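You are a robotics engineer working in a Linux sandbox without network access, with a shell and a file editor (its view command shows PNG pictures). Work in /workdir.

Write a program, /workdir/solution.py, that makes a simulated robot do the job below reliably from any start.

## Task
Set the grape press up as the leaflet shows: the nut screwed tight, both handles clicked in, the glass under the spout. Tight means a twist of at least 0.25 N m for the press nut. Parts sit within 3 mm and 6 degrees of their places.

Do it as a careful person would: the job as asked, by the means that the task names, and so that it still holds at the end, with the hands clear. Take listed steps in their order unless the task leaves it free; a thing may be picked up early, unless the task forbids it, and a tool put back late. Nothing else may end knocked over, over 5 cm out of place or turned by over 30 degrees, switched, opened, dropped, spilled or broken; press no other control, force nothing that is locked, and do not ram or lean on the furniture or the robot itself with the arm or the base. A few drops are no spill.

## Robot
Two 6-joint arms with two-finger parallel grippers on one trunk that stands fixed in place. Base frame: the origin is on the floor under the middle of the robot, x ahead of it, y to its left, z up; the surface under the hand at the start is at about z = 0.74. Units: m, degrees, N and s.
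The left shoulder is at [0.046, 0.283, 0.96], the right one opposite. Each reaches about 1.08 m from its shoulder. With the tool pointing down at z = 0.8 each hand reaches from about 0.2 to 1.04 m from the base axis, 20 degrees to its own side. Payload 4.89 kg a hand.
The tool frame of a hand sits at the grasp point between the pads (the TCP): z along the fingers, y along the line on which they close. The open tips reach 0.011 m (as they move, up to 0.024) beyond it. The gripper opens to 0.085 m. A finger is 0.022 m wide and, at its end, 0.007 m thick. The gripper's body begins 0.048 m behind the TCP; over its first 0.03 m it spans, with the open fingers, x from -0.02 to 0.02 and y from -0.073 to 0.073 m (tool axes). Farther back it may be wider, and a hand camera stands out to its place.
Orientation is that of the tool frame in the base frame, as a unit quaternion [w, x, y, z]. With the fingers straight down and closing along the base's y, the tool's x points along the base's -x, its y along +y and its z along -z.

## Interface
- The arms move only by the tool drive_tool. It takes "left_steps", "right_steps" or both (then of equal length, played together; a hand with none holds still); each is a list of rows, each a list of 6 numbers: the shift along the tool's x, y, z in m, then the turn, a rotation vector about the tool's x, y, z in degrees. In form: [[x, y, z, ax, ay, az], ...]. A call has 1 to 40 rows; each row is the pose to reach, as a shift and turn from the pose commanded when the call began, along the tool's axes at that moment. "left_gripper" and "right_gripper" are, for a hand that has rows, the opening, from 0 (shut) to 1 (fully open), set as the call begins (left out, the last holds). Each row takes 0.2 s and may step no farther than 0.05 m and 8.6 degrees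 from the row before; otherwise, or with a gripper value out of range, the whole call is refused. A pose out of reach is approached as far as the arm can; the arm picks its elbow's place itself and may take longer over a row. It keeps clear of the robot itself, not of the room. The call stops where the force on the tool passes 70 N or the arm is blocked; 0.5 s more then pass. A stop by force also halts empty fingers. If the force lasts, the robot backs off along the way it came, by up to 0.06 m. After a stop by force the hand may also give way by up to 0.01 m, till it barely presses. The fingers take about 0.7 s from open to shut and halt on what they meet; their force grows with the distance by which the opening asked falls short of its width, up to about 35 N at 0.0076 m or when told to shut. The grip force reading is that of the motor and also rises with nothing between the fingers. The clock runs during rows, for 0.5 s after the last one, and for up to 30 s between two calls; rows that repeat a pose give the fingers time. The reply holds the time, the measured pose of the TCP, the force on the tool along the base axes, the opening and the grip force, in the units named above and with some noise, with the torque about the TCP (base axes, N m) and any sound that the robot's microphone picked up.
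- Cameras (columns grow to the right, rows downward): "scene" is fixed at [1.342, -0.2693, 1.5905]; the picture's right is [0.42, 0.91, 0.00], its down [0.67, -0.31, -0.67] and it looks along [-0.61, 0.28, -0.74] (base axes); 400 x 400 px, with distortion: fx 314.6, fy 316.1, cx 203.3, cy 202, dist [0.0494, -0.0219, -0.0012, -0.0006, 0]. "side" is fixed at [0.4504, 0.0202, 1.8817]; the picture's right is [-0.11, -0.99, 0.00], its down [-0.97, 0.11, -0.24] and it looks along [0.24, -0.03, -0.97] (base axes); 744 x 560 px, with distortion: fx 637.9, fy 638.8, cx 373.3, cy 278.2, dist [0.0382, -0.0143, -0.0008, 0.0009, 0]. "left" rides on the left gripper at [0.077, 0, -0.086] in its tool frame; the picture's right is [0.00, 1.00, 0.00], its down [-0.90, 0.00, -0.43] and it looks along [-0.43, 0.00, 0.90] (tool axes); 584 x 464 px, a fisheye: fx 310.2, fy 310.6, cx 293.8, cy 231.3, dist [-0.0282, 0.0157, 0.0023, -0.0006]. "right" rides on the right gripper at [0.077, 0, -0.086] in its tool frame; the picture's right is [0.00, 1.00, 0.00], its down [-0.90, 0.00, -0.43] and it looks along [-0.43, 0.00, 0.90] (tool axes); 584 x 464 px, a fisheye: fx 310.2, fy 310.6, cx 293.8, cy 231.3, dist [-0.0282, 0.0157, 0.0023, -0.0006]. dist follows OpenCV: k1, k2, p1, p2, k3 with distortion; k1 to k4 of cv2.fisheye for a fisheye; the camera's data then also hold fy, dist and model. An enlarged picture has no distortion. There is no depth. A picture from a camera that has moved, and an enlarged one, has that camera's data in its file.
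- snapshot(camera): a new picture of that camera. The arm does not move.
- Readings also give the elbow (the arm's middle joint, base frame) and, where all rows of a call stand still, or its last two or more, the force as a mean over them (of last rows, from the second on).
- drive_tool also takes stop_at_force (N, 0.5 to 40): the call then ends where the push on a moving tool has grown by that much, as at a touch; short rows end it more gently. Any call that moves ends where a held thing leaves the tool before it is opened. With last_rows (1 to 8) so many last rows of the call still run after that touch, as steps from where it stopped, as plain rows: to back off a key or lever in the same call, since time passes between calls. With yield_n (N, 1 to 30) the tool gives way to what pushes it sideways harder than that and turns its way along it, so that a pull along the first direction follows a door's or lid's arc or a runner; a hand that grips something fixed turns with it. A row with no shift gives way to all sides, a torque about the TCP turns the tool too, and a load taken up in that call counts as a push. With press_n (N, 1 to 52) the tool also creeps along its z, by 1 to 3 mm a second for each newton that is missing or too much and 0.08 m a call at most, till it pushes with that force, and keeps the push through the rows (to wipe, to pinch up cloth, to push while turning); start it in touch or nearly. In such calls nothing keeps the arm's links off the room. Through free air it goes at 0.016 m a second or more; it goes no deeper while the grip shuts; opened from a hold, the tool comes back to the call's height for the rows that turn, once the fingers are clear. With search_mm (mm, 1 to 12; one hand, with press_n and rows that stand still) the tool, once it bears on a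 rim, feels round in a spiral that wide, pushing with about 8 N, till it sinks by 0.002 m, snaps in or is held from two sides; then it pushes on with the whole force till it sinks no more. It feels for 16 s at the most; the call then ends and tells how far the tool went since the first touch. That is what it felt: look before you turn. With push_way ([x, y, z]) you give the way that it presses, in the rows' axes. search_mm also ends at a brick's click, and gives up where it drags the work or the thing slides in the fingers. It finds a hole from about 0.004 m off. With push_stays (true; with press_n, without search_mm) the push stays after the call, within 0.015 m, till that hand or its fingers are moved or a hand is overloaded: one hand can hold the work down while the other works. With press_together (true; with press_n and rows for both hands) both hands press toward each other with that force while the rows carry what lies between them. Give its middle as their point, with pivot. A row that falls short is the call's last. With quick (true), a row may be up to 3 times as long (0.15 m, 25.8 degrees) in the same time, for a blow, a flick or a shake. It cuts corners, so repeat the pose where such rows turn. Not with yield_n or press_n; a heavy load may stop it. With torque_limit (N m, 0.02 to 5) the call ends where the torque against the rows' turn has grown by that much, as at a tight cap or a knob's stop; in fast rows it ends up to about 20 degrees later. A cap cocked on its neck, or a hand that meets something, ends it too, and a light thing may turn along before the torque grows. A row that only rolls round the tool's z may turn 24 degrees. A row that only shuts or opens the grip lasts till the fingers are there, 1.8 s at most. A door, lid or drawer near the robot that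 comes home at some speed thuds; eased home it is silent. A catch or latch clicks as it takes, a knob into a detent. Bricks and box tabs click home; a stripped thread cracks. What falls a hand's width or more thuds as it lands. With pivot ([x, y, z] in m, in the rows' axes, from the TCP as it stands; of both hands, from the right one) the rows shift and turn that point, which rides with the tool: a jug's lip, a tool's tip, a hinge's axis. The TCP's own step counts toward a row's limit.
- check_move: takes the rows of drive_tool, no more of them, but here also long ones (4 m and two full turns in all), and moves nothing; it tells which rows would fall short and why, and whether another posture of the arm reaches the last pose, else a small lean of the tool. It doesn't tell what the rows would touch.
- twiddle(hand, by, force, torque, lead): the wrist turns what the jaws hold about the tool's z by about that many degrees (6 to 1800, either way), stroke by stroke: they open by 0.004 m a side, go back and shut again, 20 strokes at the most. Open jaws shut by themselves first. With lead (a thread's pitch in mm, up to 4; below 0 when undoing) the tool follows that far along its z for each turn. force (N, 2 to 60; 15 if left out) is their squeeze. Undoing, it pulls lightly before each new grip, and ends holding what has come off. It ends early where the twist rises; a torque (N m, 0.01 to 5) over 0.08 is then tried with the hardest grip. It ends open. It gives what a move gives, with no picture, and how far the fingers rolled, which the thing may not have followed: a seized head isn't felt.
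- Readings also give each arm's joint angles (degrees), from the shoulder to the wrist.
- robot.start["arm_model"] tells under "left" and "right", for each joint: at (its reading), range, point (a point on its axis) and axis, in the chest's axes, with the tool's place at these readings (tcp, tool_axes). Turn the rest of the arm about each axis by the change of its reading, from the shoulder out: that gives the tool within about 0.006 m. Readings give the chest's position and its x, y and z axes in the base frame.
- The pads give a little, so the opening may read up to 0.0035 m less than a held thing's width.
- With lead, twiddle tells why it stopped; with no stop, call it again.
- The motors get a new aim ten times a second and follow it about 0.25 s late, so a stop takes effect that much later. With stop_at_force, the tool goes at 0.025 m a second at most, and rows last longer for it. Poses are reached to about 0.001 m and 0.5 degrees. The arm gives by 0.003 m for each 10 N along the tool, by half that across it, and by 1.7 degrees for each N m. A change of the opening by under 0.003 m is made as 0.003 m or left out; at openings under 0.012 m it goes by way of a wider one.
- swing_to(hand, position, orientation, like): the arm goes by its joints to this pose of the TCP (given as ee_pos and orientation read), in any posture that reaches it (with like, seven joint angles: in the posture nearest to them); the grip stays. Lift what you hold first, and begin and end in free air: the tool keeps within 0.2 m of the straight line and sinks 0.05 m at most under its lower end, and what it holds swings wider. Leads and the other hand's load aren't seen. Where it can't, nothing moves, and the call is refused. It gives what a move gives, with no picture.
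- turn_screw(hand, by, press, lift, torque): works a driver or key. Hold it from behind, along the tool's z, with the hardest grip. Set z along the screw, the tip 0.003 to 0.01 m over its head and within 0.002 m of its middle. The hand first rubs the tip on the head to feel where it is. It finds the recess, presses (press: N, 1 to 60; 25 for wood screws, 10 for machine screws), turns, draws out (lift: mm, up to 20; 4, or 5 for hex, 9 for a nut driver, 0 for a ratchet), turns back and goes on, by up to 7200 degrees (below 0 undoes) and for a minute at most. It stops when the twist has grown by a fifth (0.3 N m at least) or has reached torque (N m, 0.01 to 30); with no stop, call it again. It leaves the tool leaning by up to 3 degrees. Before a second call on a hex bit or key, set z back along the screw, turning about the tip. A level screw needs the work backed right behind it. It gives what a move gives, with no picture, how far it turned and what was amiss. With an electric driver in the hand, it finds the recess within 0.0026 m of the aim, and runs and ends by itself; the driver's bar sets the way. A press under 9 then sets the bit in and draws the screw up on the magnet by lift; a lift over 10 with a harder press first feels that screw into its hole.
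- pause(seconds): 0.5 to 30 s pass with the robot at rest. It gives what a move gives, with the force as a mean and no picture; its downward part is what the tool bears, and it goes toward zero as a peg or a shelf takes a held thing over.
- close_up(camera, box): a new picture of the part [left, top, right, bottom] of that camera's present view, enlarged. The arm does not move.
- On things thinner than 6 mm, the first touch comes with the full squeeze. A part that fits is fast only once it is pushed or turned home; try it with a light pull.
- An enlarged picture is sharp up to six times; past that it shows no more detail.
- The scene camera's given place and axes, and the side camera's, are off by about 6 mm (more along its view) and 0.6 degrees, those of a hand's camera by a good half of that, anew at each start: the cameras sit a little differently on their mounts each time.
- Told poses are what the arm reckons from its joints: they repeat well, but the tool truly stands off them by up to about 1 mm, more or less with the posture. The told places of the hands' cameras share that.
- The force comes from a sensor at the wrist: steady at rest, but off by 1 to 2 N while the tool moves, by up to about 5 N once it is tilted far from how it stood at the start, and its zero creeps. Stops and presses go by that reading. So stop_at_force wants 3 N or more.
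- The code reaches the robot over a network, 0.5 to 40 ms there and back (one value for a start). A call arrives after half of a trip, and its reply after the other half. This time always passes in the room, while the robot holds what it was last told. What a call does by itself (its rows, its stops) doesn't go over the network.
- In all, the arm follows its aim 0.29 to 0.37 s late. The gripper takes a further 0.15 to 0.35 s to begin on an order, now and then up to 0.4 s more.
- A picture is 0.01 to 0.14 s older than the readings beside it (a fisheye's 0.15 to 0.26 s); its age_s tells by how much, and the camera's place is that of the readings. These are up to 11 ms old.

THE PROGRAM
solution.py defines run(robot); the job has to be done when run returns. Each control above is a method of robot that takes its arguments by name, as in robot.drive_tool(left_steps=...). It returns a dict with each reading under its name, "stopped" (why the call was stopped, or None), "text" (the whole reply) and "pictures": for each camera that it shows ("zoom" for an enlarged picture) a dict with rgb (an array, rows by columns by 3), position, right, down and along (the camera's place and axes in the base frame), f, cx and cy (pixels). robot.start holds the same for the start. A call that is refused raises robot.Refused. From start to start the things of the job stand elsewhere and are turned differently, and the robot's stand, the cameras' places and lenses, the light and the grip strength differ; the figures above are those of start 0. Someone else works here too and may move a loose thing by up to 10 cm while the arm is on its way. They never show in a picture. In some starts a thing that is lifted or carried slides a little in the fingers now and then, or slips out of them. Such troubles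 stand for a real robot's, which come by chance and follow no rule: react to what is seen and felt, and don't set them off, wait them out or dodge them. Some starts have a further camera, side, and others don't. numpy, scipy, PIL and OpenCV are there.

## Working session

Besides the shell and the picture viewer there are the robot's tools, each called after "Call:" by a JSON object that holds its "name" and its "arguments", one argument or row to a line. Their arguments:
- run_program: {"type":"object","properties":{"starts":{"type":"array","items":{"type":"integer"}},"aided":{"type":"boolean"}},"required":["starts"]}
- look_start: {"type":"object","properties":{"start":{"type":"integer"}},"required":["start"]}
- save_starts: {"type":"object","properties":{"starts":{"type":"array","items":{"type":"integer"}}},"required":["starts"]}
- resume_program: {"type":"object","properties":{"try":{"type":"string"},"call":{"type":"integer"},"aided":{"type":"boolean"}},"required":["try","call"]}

Start 0 reads:
time: 0.0
left_ee_pos: [0.6131, 0.2289, 1.1131]
left_orientation: [0.0, 0.0, 1.0, 0.0]
left_wrist_force: [0.0, 0.0, 0.0]
left_torque: [0.0, 0.0, 0.0]
left_grip_width: 0.085
left_gripper_force: 0.0
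left_joint angles: [5.8, 10.6, 0.0, 82.7, 93.3, 90.0, 5.8]
left_elbow: [0.1368, 0.4052, 1.3782]
right_ee_pos: [0.5823, -0.2161, 1.1032]
right_orientation: [0.0, 0.0, 1.0, 0.0]
right_wrist_force: [0.0, 0.0, 0.0]
right_torque: [0.0, 0.0, 0.0]
right_grip_width: 0.085
right_gripper_force: 0.1
right_joint angles: [7.5, 7.3, 0.0, 88.0, 95.3, 90.0, 7.5]
right_elbow: [0.1129, -0.4059, 1.3821]
chest position: [0.0, 0.0, 0.9599]
chest axes: [[1.0, 0.0, 0.0], [0.0, 1.0, 0.0], [0.0, 0.0, 1.0]]
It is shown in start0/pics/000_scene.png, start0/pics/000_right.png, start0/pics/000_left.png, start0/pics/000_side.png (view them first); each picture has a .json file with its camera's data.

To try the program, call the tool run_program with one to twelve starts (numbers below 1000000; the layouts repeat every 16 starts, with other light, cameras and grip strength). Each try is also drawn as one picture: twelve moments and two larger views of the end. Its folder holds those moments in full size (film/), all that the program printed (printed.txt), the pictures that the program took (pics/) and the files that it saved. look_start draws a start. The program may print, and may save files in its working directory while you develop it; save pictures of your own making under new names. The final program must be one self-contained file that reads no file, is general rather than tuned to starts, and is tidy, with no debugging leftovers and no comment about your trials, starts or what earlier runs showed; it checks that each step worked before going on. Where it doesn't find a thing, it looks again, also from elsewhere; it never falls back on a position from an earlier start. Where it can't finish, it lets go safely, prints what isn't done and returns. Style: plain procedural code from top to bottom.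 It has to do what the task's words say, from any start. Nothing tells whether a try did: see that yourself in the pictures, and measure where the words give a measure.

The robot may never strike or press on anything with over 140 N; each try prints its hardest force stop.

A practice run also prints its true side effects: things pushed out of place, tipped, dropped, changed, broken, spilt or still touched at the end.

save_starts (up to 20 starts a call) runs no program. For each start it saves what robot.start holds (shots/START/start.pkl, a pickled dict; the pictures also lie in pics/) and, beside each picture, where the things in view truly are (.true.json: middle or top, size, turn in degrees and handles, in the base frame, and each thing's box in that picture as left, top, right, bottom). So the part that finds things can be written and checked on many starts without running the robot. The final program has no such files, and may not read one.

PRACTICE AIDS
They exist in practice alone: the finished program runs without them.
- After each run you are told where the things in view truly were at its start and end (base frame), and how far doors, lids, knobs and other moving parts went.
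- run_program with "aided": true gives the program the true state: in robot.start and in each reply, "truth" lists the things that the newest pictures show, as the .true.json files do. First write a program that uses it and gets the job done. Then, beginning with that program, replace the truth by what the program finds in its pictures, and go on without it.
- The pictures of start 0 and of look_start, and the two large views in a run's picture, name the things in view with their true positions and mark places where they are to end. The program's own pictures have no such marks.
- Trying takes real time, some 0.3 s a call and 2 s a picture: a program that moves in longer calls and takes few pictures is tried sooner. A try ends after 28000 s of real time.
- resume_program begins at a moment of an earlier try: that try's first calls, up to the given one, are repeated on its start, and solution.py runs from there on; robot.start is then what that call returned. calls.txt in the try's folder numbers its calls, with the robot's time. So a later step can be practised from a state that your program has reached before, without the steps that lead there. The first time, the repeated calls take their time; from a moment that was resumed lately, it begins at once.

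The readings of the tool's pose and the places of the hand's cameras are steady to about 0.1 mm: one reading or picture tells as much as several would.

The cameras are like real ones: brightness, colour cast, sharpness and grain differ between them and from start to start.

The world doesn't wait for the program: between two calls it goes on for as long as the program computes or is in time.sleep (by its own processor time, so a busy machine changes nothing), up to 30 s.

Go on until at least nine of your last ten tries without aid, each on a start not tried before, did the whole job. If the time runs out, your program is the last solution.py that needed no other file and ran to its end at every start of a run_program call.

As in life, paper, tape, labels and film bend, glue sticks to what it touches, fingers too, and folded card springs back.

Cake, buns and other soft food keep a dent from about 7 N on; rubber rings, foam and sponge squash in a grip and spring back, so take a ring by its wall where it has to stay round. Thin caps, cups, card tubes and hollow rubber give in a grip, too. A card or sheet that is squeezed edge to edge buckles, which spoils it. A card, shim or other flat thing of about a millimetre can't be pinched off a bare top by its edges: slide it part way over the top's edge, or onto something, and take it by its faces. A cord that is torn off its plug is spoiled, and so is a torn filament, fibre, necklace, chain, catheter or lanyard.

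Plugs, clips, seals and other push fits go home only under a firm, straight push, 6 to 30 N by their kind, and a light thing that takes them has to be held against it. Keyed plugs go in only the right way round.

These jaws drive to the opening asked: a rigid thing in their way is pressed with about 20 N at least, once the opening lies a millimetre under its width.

```bash
cd /workdir; ls -laR . | head -60; cat start0/pics/*.json | head -200
```

```text
.:
total 16
drwxr-xr-x  4 agent agent 4096 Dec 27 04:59 .
drwxr-xr-x 22 root  root  4096 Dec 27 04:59 ..
drwxr-xr-x  2 agent agent 4096 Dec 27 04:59 pics
drwxr-xr-x  3 agent agent 4096 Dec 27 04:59 start0

./pics:
total 8
drwxr-xr-x 2 agent agent 4096 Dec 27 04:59 .
drwxr-xr-x 4 agent agent 4096 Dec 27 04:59 ..

./start0:
total 12
drwxr-xr-x 3 agent agent 4096 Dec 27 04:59 .
drwxr-xr-x 4 agent agent 4096 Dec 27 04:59 ..
drwxr-xr-x 2 agent agent 4096 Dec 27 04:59 pics

./start0/pics:
total 1780
drwxr-xr-x 2 agent agent   4096 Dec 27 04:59 .
drwxr-xr-x 3 agent agent   4096 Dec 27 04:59 ..
-rw-r--r-- 1 agent agent    274 Jan  1  1970 000_left.json
-rw-r--r-- 1 agent agent 426280 Jan  1  1970 000_left.png
-rw-r--r-- 1 agent agent    273 Jan  1  1970 000_right.json
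-rw-r--r-- 1 agent agent 410156 Jan  1  1970 000_right.png
-rw-r--r-- 1 agent agent    276 Jan  1  1970 000_scene.json
-rw-r--r-- 1 agent agent 283596 Jan  1  1970 000_scene.png
-rw-r--r-- 1 agent agent    278 Jan  1  1970 000_side.json
-rw-r--r-- 1 agent agent 667648 Jan  1  1970 000_side.png
{"position": [0.5366, 0.2289, 1.1979], "right": [0.0005, 1.0, -0.0009], "down": [0.9027, -0.0001, 0.4303], "along": [0.4303, -0.0012, -0.9027], "f": 310.2, "cx": 293.8, "cy": 231.3, "fy": 310.6, "dist": [-0.0282, 0.0157, 0.0023, -0.0006], "model": "fisheye", "age_s": 0.256}{"position": [0.5064, -0.216, 1.1882], "right": [0.0002, 1.0, -0.0012], "down": [0.9025, 0.0003, 0.4306], "along": [0.4306, -0.0011, -0.9025], "f": 310.2, "cx": 293.8, "cy": 231.3, "fy": 310.6, "dist": [-0.0282, 0.0157, 0.0023, -0.0006], "model": "fisheye", "age_s": 0.185}{"position": [1.342, -0.2693, 1.5905], "right": [0.4201, 0.9075, 0.0], "down": [0.6712, -0.3107, -0.673], "along": [-0.6107, 0.2827, -0.7397], "f": 314.6, "cx": 203.3, "cy": 202.0, "fy": 316.1, "dist": [0.0494, -0.0219, -0.0012, -0.0006, 0], "model": "radial", "age_s": 0.103}{"position": [0.4504, 0.0202, 1.8817], "right": [-0.1086, -0.9941, 0.0], "down": [-0.9657, 0.1055, -0.2373], "along": [0.2359, -0.0258, -0.9714], "f": 637.9, "cx": 373.3, "cy": 278.2, "fy": 638.8, "dist": [0.0382, -0.0143, -0.0008, 0.0009, 0], "model": "radial", "age_s": 0.113}
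```

View /workdir/start0/pics/000_scene.png

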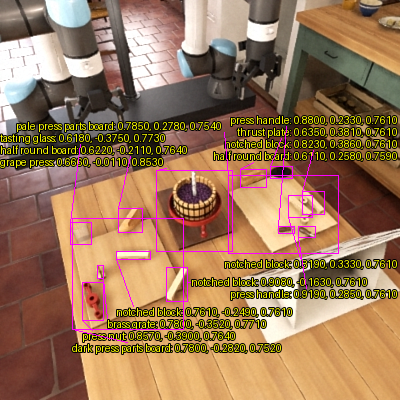

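View /workdir/start0/pics/000_side.png

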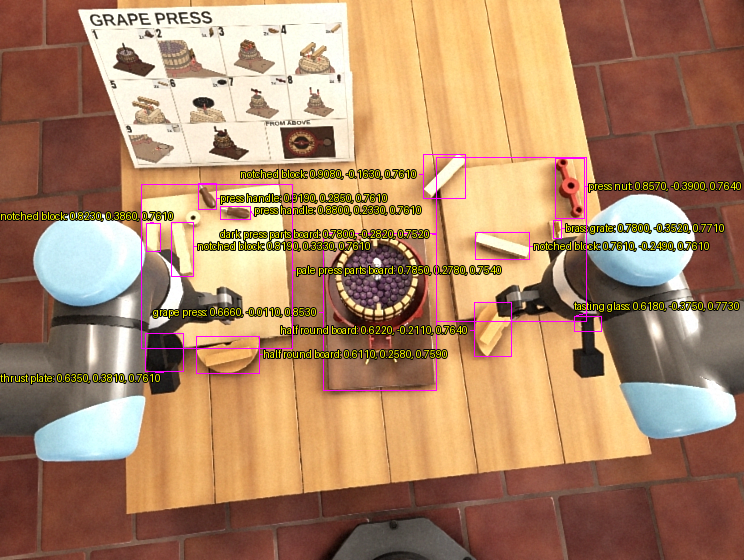

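View /workdir/start0/pics/000_left.png

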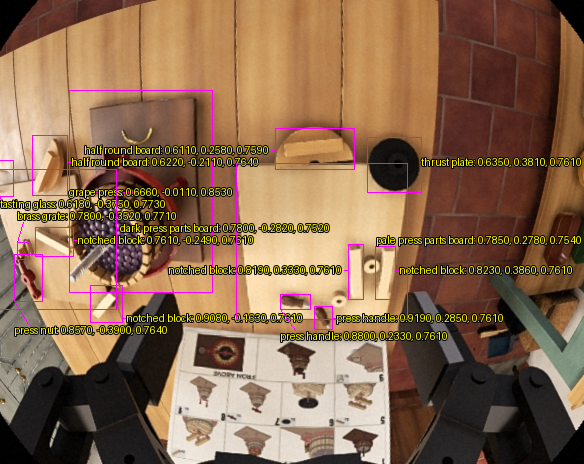

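View /workdir/start0/pics/000_right.png

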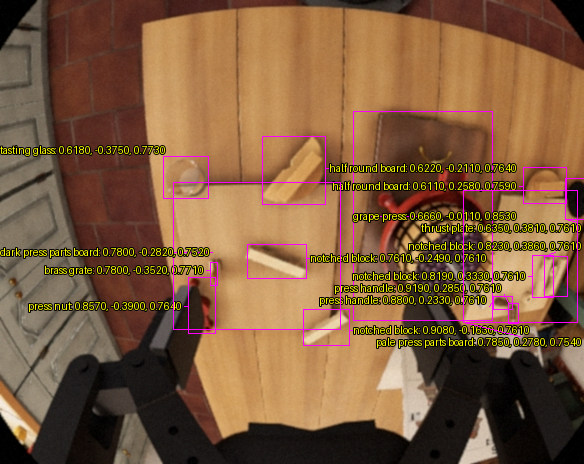

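Call:
{"name": "save_starts", "arguments": {
  "starts": [0,1,2,3,4,5,6,7,8,9,10,11,12,13,14,15]
}}

```text
shots/0: start.pkl, pics/000_scene.true.json, pics/000_right.true.json, pics/000_left.true.json, pics/000_side.true.json
shots/1: start.pkl, pics/000_scene.true.json, pics/000_right.true.json, pics/000_left.true.json, pics/000_side.true.json
shots/2: start.pkl, pics/000_scene.true.json, pics/000_right.true.json, pics/000_left.true.json, pics/000_side.true.json
shots/3: start.pkl, pics/000_scene.true.json, pics/000_right.true.json, pics/000_left.true.json, pics/000_side.true.json
shots/4: start.pkl, pics/000_scene.true.json, pics/000_right.true.json, pics/000_left.true.json, pics/000_side.true.json
shots/5: start.pkl, pics/000_scene.true.json, pics/000_right.true.json, pics/000_left.true.json, pics/000_side.true.json
shots/6: start.pkl, pics/000_scene.true.json, pics/000_right.true.json, pics/000_left.true.json, pics/000_side.true.json
shots/7: start.pkl, pics/000_scene.true.json, pics/000_right.true.json, pics/000_left.true.json, pics/000_side.true.json
shots/8: start.pkl, pics/000_scene.true.json, pics/000_right.true.json, pics/000_left.true.json, pics/000_side.true.json
shots/9: start.pkl, pics/000_scene.true.json, pics/000_right.true.json, pics/000_left.true.json, pics/000_side.true.json
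shots/10: start.pkl, pics/000_scene.true.json, pics/000_right.true.json, pics/000_left.true.json, pics/000_side.true.json
shots/11: start.pkl, pics/000_scene.true.json, pics/000_right.true.json, pics/000_left.true.json, pics/000_side.true.json
shots/12: start.pkl, pics/000_scene.true.json, pics/000_right.true.json, pics/000_left.true.json, pics/000_side.true.json
shots/13: start.pkl, pics/000_scene.true.json, pics/000_right.true.json, pics/000_left.true.json, pics/000_side.true.json
shots/14: start.pkl, pics/000_scene.true.json, pics/000_right.true.json, pics/000_left.true.json, pics/000_side.true.json
shots/15: start.pkl, pics/000_scene.true.json, pics/000_right.true.json, pics/000_left.true.json, pics/000_side.true.json
```

```bash
cd /workdir; cat > solution.py <<'EOF'
import numpy as np
from PIL import Image
def run(robot):
    print(robot.start.keys())
    print(robot.start['text'])
    print(robot.start.get('arm_model'))
    k=0
    for box in ([70,0,215,110],[200,0,360,110],[85,70,225,175],[215,70,360,175],[70,0,360,175]):
        r=robot.close_up(camera='side',box=box)
        p=r['pictures']['zoom']
        print({a:(b if a!='rgb' else b.shape) for a,b in p.items()})
        Image.fromarray(p['rgb']).save(f'leaf{k}.png');k+=1
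    for box in ([310,225,445,395],[135,175,295,385],[420,145,610,365]):
        r=robot.close_up(camera='side',box=box)
        p=r['pictures']['zoom']
        Image.fromarray(p['rgb']).save(f'leaf{k}.png');k+=1
    print(r['text'])
EOF
nproc; free -g; python3 -c "import cv2,scipy,numpy;print(cv2.__version__,scipy.__version__,numpy.__version__)"; pip list 2>/dev/null | head -80
```

```text
2
               total        used        free      shared  buff/cache   available
Mem:               3           0           3           0           0           3
Swap:              0           0           0
4.12.0 1.16.1 2.3.5
```

Call:
{"name": "run_program", "arguments": {
  "starts": [0],
  "aided": true
}}

```text
start 0: the program ran to its end; ended at 2 s after 8 calls; force stops 0; side effects: none; picture: runs/002_start0/film.png
truly, at the start (base frame, m): grape press middle [0.666, -0.011, 0.853], turned 177.0 degrees; half round board middle [0.611, 0.258, 0.759], turned 96.0 degrees; half round board middle [0.622, -0.211, 0.764], turned -40.0 degrees; notched block middle [0.823, 0.386, 0.761], turned 0.0 degrees; notched block middle [0.761, -0.249, 0.761], turned 66.0 degrees; notched block middle [0.819, 0.333, 0.761], turned -172.0 degrees; notched block middle [0.908, -0.163, 0.761], turned 131.0 degrees; thrust plate middle [0.635, 0.381, 0.761], turned -88.0 degrees; brass grate middle [0.78, -0.352, 0.771], turned -90.0 degrees; tasting glass middle [0.618, -0.375, 0.773], turned -168.0 degrees; press nut middle [0.857, -0.39, 0.764], turned -173.0 degrees; press handle middle [0.919, 0.285, 0.761], turned 116.0 degrees; press handle middle [0.88, 0.233, 0.761], turned 163.0 degrees; pale press parts board middle [0.785, 0.278, 0.754], turned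 -89.0 degrees; dark press parts board middle [0.78, -0.282, 0.752], turned -90.0 degrees
truly, at the end (base frame, m): grape press middle [0.666, -0.011, 0.853], turned 177.0 degrees; half round board middle [0.611, 0.258, 0.759], turned 96.0 degrees; half round board middle [0.622, -0.211, 0.764], turned -40.0 degrees; notched block middle [0.823, 0.386, 0.761], turned 0.0 degrees; notched block middle [0.761, -0.249, 0.761], turned 66.0 degrees; notched block middle [0.819, 0.333, 0.761], turned -172.0 degrees; notched block middle [0.908, -0.163, 0.761], turned 131.0 degrees; thrust plate middle [0.635, 0.381, 0.761], turned -88.0 degrees; brass grate middle [0.78, -0.352, 0.771], turned -90.0 degrees; tasting glass middle [0.618, -0.375, 0.773], turned -168.0 degrees; press nut middle [0.857, -0.39, 0.764], turned -173.0 degrees; press handle middle [0.919, 0.285, 0.761], turned 116.0 degrees; press handle middle [0.88, 0.233, 0.761], turned 163.0 degrees; pale press parts board middle [0.785, 0.278, 0.754], turned -89.0 degrees; dark press parts board middle [0.78, -0.282, 0.752], turned -90.0 degrees
27, 0.0], [0.1372, 0.4051, 0.4177], [0.5266, 0.3655, 0.395], [0.5137, 0.2392, 0.395], [0.6132, 0.229, 0.295]], 'axis': [[0.0, 0.0, -1.0], [0.1012, 0.9949, 0.0], [0.0, 0.0, 0.0], [0.1012, 0.9949, 0.0], [-0.1012, -0.9949, 0.0], [0.9949, -0.1012, -0.0004], [0.0004, 0.0, 1.0]], 'slides': [False, False, False, False, False, False, False], 'tcp': [0.6131, 0.229, 0.153], 'tool_axes': [[-1.0, 0.0005, 0.0004], [0.0005, 1.0, 0.0], [-0.0004, 0.0, -1.0]]}, 'right': {'at': [7.48, 7.32, 0.0, 88.0, 95.31, 89.99, 7.49], 'range': [[-170.0, 170.0], [-95.0, 112.0], [0.0, 0.0], [2.0, 164.0], [-66.0, 273.0], [-170.0, 170.0], [-175.0, 175.0]], 'point': [[0.06, -0.42, 0.0], [0.042, -0.2832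, 0.0], [0.042, -0.2832, 0.0], [0.1128, -0.406, 0.4215], [0.4997, -0.3552, 0.3852], [0.4832, -0.2293, 0.3852], [0.5824, -0.2162, 0.2852]], 'axis': [[0.0, 0.0, 1.0], [-0.1302, 0.9915, 0.0], [0.0, 0.0, 0.0], [-0.1302, 0.9915, 0.0], [0.1302, -0.9915, 0.0], [-0.9915, -0.1302, 0.0], [-0.0001, 0.0001, -1.0]], 'slides': [False, False, False, False, False, False, False], 'tcp': [0.5823, -0.2162, 0.1432], 'tool_axes': [[-1.0, 0.0001, 0.0001], [0.0001, 1.0, 0.0001], [-0.0001, 0.0001, -1.0]]}}
{'position': array([0.4504, 0.0202, 1.8817]), 'right': array([-0.1086, -0.9941,  0.    ]), 'down': array([-0.9657,  0.1055, -0.2373]), 'along': array([ 0.2359, -0.0258, -0.9714]), 'f': 3301.9, 'cx': 1556.4, 'cy': 1424.6, 'age_s': 0.087, 'rgb': (564, 744, 3)}
{'position': array([0.4504, 0.0202, 1.8817]), 'right': array([-0.1086, -0.9941,  0.    ]), 'down': array([-0.9657,  0.1055, -0.2373]), 'along': array([ 0.2359, -0.0258, -0.9714]), 'f': 2982.2, 'cx': 806.2, 'cy': 1316.8, 'age_s': 0.108, 'rgb': (564, 744, 3)}
{'position': array([0.4504, 0.0202, 1.8817]), 'right': array([-0.1086, -0.9941,  0.    ]), 'down': array([-0.9657,  0.1055, -0.2373]), 'along': array([ 0.2359, -0.0258, -0.9714]), 'f': 3418.6, 'cx': 1534.4, 'cy': 1109.6, 'age_s': 0.095, 'rgb': (564, 744, 3)}
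{'position': array([0.4504, 0.0202, 1.8817]), 'right': array([-0.1086, -0.9941,  0.    ]), 'down': array([-0.9657,  0.1055, -0.2373]), 'along': array([ 0.2359, -0.0258, -0.9714]), 'f': 3283.7, 'cx': 812.5, 'cy': 1079.0, 'age_s': 0.116, 'rgb': (564, 744, 3)}
{'position': array([0.4504, 0.0202, 1.8817]), 'right': array([-0.1086, -0.9941,  0.    ]), 'down': array([-0.9657,  0.1055, -0.2373]), 'along': array([ 0.2359, -0.0258, -0.9714]), 'f': 1649.6, 'cx': 778.4, 'cy': 730.8, 'age_s': 0.114, 'rgb': (564, 744, 3)}
2.57 times; it has an f, cx and cy of its own
```

```bash
cd /workdir; cat shots/0/pics/000_side.true.json; echo; ls shots/0/pics; python3 -c "
import pkgutil
print([m.name for m in pkgutil.iter_modules() if 'site-packages' in str(m.module_finder) or 'dist-packages' in str(m.module_finder)])"; which gcc g++ cc
```

```text
{"time_s": 0.0, "things": [{"name": "grape press", "centre": [0.666, -0.011, 0.853], "size": [0.27, 0.19, 0.226], "yaw": 177.0, "tilt": 0, "foot_top_z": [0.74, 0.965], "box": [323, 233, 436, 390]}, {"name": "half round board", "centre": [0.611, 0.258, 0.759], "size": [0.113, 0.052, 0.028], "yaw": 96.0, "tilt": 13, "foot_top_z": [0.737, 0.782], "box": [196, 336, 259, 373]}, {"name": "half round board", "centre": [0.622, -0.211, 0.764], "size": [0.113, 0.052, 0.028], "yaw": -40.0, "tilt": 10, "foot_top_z": [0.74, 0.788], "box": [474, 302, 511, 356]}, {"name": "notched block", "centre": [0.823, 0.386, 0.761], "size": [0.096, 0.018, 0.018], "yaw": 0.0, "tilt": 0, "foot_top_z": [0.752, 0.77], "box": [146, 223, 160, 251]}, {"name": "notched block", "centre": [0.761, -0.249, 0.761], "size": [0.096, 0.018, 0.018], "yaw": 66.0, "tilt": 0, "foot_top_z": [0.752, 0.77], "box": [475, 232, 529, 259]}, {"name": "notched block", "centre": [0.819, 0.333, 0.761],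 "size": [0.096, 0.018, 0.018], "yaw": -172.0, "tilt": 0, "foot_top_z": [0.752, 0.77], "box": [171, 222, 193, 276]}, {"name": "notched block", "centre": [0.908, -0.163, 0.761], "size": [0.096, 0.018, 0.018], "yaw": 131.0, "tilt": 0, "foot_top_z": [0.752, 0.77], "box": [423, 154, 465, 198]}, {"name": "thrust plate", "centre": [0.635, 0.381, 0.761], "size": [0.08, 0.08, 0.02], "yaw": -88.0, "tilt": 17, "foot_top_z": [0.74, 0.783], "box": [145, 333, 183, 371]}, {"name": "brass grate", "centre": [0.78, -0.352, 0.771], "size": [0.004, 0.028, 0.038], "yaw": -90.0, "tilt": 0, "foot_top_z": [0.752, 0.79], "box": [553, 220, 561, 238]}, {"name": "tasting glass", "centre": [0.618, -0.375, 0.773], "size": [0.054, 0.054, 0.052], "yaw": -168.0, "tilt": 25, "foot_top_z": [0.736, 0.81], "box": [574, 316, 601, 331]}, {"name": "press nut", "centre": [0.857, -0.39, 0.764], "size": [0.115, 0.03, 0.024], "yaw": -173.0, "tilt": 0, "foot_top_z": [0.752, 0.776], "box": [555, 158, 584, 218]}, {"name": "press handle", "centre": [0.919, 0.285, 0.761], "size": [0.019, 0.019, 0.054], "yaw": 116.0, "tilt": 90, "foot_top_z": [0.751, 0.772], "box": [198, 183, 216, 209]}, {"name": "press handle", "centre": [0.88, 0.233, 0.761], "size": [0.019, 0.019, 0.054], "yaw": 163.0, "tilt": 90, "foot_top_z": [0.751, 0.772], "box": [220, 206, 250, 219]}, {"name": "pale press parts board", "centre": [0.785, 0.278, 0.754], "size": [0.26, 0.29, 0.028], "yaw": -89.0, "tilt": 0, "foot_top_z": [0.74, 0.768], "box": [141, 184, 292, 348]}, {"name": "dark press parts board", "centre": [0.78, -0.282, 0.752], "size": [0.26, 0.29, 0.024], "yaw": -90.0, "tilt": 0, "foot_top_z": [0.74, 0.764], "box": [436, 157, 586, 321]}]}
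000_left.json
000_left.png
000_left.true.json
000_right.json
000_right.png
000_right.true.json
000_scene.json
000_scene.png
000_scene.true.json
000_side.json
000_side.png
000_side.true.json
['OpenGL', 'PIL', 'absl', 'etils', 'fsspec', 'glfw', 'importlib_resources', 'mujoco', 'numpy', 'scipy', 'typing_extensions', 'zipp']which: no gcc in (/usr/local/sbin:/usr/local/bin:/usr/sbin:/usr/bin:/sbin:/bin)
which: no g++ in (/usr/local/sbin:/usr/local/bin:/usr/sbin:/usr/bin:/sbin:/bin)
which: no cc in (/usr/local/sbin:/usr/local/bin:/usr/sbin:/usr/bin:/sbin:/bin)
```

```bash
cd /workdir; ls -R runs | head -60; cat runs/002_start0/printed.txt | cut -c1-3000 | head -60; cat runs/002_start0/calls.txt
```

```text
runs:
002_start0

runs/002_start0:
calls.txt
film
film.png
leaf0.png
leaf1.png
leaf2.png
leaf3.png
leaf4.png
leaf5.png
leaf6.png
leaf7.png
pics
printed.txt
solution.py

runs/002_start0/film:
00_0s.png
01_0s.png
02_0s.png
03_0s.png
04_0s.png
05_0s.png
06_2s.png
07_2s.png
08_2s.png
09_2s.png
10_2s.png
11_2s.png

runs/002_start0/pics:
000_left.json
000_left.png
000_right.json
000_right.png
000_scene.json
000_scene.png
000_side.json
000_side.png
001_zoom.json
001_zoom.png
002_zoom.json
002_zoom.png
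003_zoom.json
003_zoom.png
004_zoom.json
004_zoom.png
005_zoom.json
005_zoom.png
006_zoom.json
006_zoom.png
007_zoom.json
007_zoom.png
008_zoom.json
008_zoom.png
dict_keys(['stopped', 'text', 'time', 'left_ee_pos', 'left_orientation', 'left_wrist_force', 'left_torque', 'left_grip_width', 'left_gripper_force', 'left_joint angles', 'left_elbow', 'right_ee_pos', 'right_orientation', 'right_wrist_force', 'right_torque', 'right_grip_width', 'right_gripper_force', 'right_joint angles', 'right_elbow', 'chest position', 'chest axes', 'truth', 'pictures', 'arm_model'])
time: 0.0
left_ee_pos: [0.6131, 0.2289, 1.1131]
left_orientation: [0.0, 0.0, 1.0, 0.0]
left_wrist_force: [0.0, 0.0, 0.0]
left_torque: [0.0, 0.0, 0.0]
left_grip_width: 0.085
left_gripper_force: 0.0
left_joint angles: [5.8, 10.6, 0.0, 82.7, 93.3, 90.0, 5.8]
left_elbow: [0.1368, 0.4052, 1.3782]
right_ee_pos: [0.5823, -0.2161, 1.1032]
right_orientation: [0.0, 0.0, 1.0, 0.0]
right_wrist_force: [0.0, 0.0, 0.0]
right_torque: [0.0, 0.0, 0.0]
right_grip_width: 0.085
right_gripper_force: 0.1
right_joint angles: [7.5, 7.3, 0.0, 88.0, 95.3, 90.0, 7.5]
right_elbow: [0.1129, -0.4059, 1.3821]
chest position: [0.0, 0.0, 0.9599]
chest axes: [[1.0, 0.0, 0.0], [0.0, 1.0, 0.0], [0.0, 0.0, 1.0]]
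{'left': {'at': [5.81, 10.62, 0.0, 82.69, 93.3, 90.0, 5.78], 'range': [[-170.0, 170.0], [-95.0, 112.0], [0.0, 0.0], [2.0, 164.0], [-66.0, 273.0], [-170.0, 170.0], [-175.0, 175.0]], 'point': [[0.06, 0.42, 0.0], [0.046, 0.2827, 0.0], [0.046, 0.2827, 0.0], [0.1372, 0.4051, 0.4177], [0.5266, 0.3655, 0.395], [0.5137, 0.2392, 0.395], [0.6132, 0.229, 0.295]], 'axis': [[0.0, 0.0, -1.0], [0.1012, 0.9949, 0.0], [0.0, 0.0, 0.0], [0.1012, 0.9949, 0.0], [-0.1012, -0.9949, 0.0], [0.9949, -0.1012, -0.0004], [0.0004, 0.0, 1.0]], 'slides': [False, False, False, False, False, False, False], 'tcp': [0.6131, 0.229, 0.153], 'tool_axes': [[-1.0, 0.0005, 0.0004], [0.0005, 1.0, 0.0], [-0.0004, 0.0, -1.0]]}, 'right': {'at': [7.48, 7.32, 0.0, 88.0, 95.31, 89.99, 7.49], 'range': [[-170.0, 170.0], [-95.0, 112.0], [0.0, 0.0], [2.0, 164.0], [-66.0, 273.0], [-170.0, 170.0], [-175.0, 175.0]], 'point': [[0.06, -0.42, 0.0], [0.042, -0.2832, 0.0], [0.042, -0.2832, 0.0], [0.1128, -0.406, 0.4215], [0.4997, -0.3552, 0.3852], [0.4832, -0.2293, 0.3852], [0.5824, -0.2162, 0.2852]], 'axis': [[0.0, 0.0, 1.0], [-0.1302, 0.9915, 0.0], [0.0, 0.0, 0.0], [-0.1302, 0.9915, 0.0], [0.1302, -0.9915, 0.0], [-0.9915, -0.1302, 0.0], [-0.0001, 0.0001, -1.0]], 'slides': [False, False, False, False, False, False, False], 'tcp': [0.5823, -0.2162, 0.1432], 'tool_axes': [[-1.0, 0.0001, 0.0001], [0.0001, 1.0, 0.0001], [-0.0001, 0.0001, -1.0]]}}
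{'position': array([0.4504, 0.0202, 1.8817]), 'right': array([-0.1086, -0.9941,  0.    ]), 'down': array([-0.9657,  0.1055, -0.2373]), 'along': array([ 0.2359, -0.0258, -0.9714]), 'f': 3301.9, 'cx': 1556.4, 'cy': 1424.6, 'age_s': 0.087, 'rgb': (564, 744, 3)}
{'position': array([0.4504, 0.0202, 1.8817]), 'right': array([-0.1086, -0.9941,  0.    ]), 'down': array([-0.9657,  0.1055, -0.2373]), 'along': array([ 0.2359, -0.0258, -0.9714]), 'f': 2982.2, 'cx': 806.2, 'cy': 1316.8, 'age_s': 0.108, 'rgb': (564, 744, 3)}
{'position': array([0.4504, 0.0202, 1.8817]), 'right': array([-0.1086, -0.9941,  0.    ]), 'down': array([-0.9657,  0.1055, -0.2373]), 'along': array([ 0.2359, -0.0258, -0.9714]), 'f': 3418.6, 'cx': 1534.4, 'cy': 1109.6, 'age_s': 0.095, 'rgb': (564, 744, 3)}
{'position': array([0.4504, 0.0202, 1.8817]), 'right': array([-0.1086, -0.9941,  0.    ]), 'down': array([-0.9657,  0.1055, -0.2373]), 'along': array([ 0.2359, -0.0258, -0.9714]), 'f': 3283.7, 'cx': 812.5, 'cy': 1079.0, 'age_s': 0.116, 'rgb': (564, 744, 3)}
{'position': array([0.4504, 0.0202, 1.8817]), 'right': array([-0.1086, -0.9941,  0.    ]), 'down': array([-0.9657,  0.1055, -0.2373]), 'along': array([ 0.2359, -0.0258, -0.9714]), 'f': 1649.6, 'cx': 778.4, 'cy': 730.8, 'age_s': 0.114, 'rgb': (564, 744, 3)}
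2.57 times; it has an f, cx and cy of its own
1 0.0 s close_up
2 0.3 s close_up
3 0.5 s close_up
4 0.7 s close_up
5 0.9 s close_up
6 1.1 s close_up
7 1.4 s close_up
8 1.6 s close_up
```

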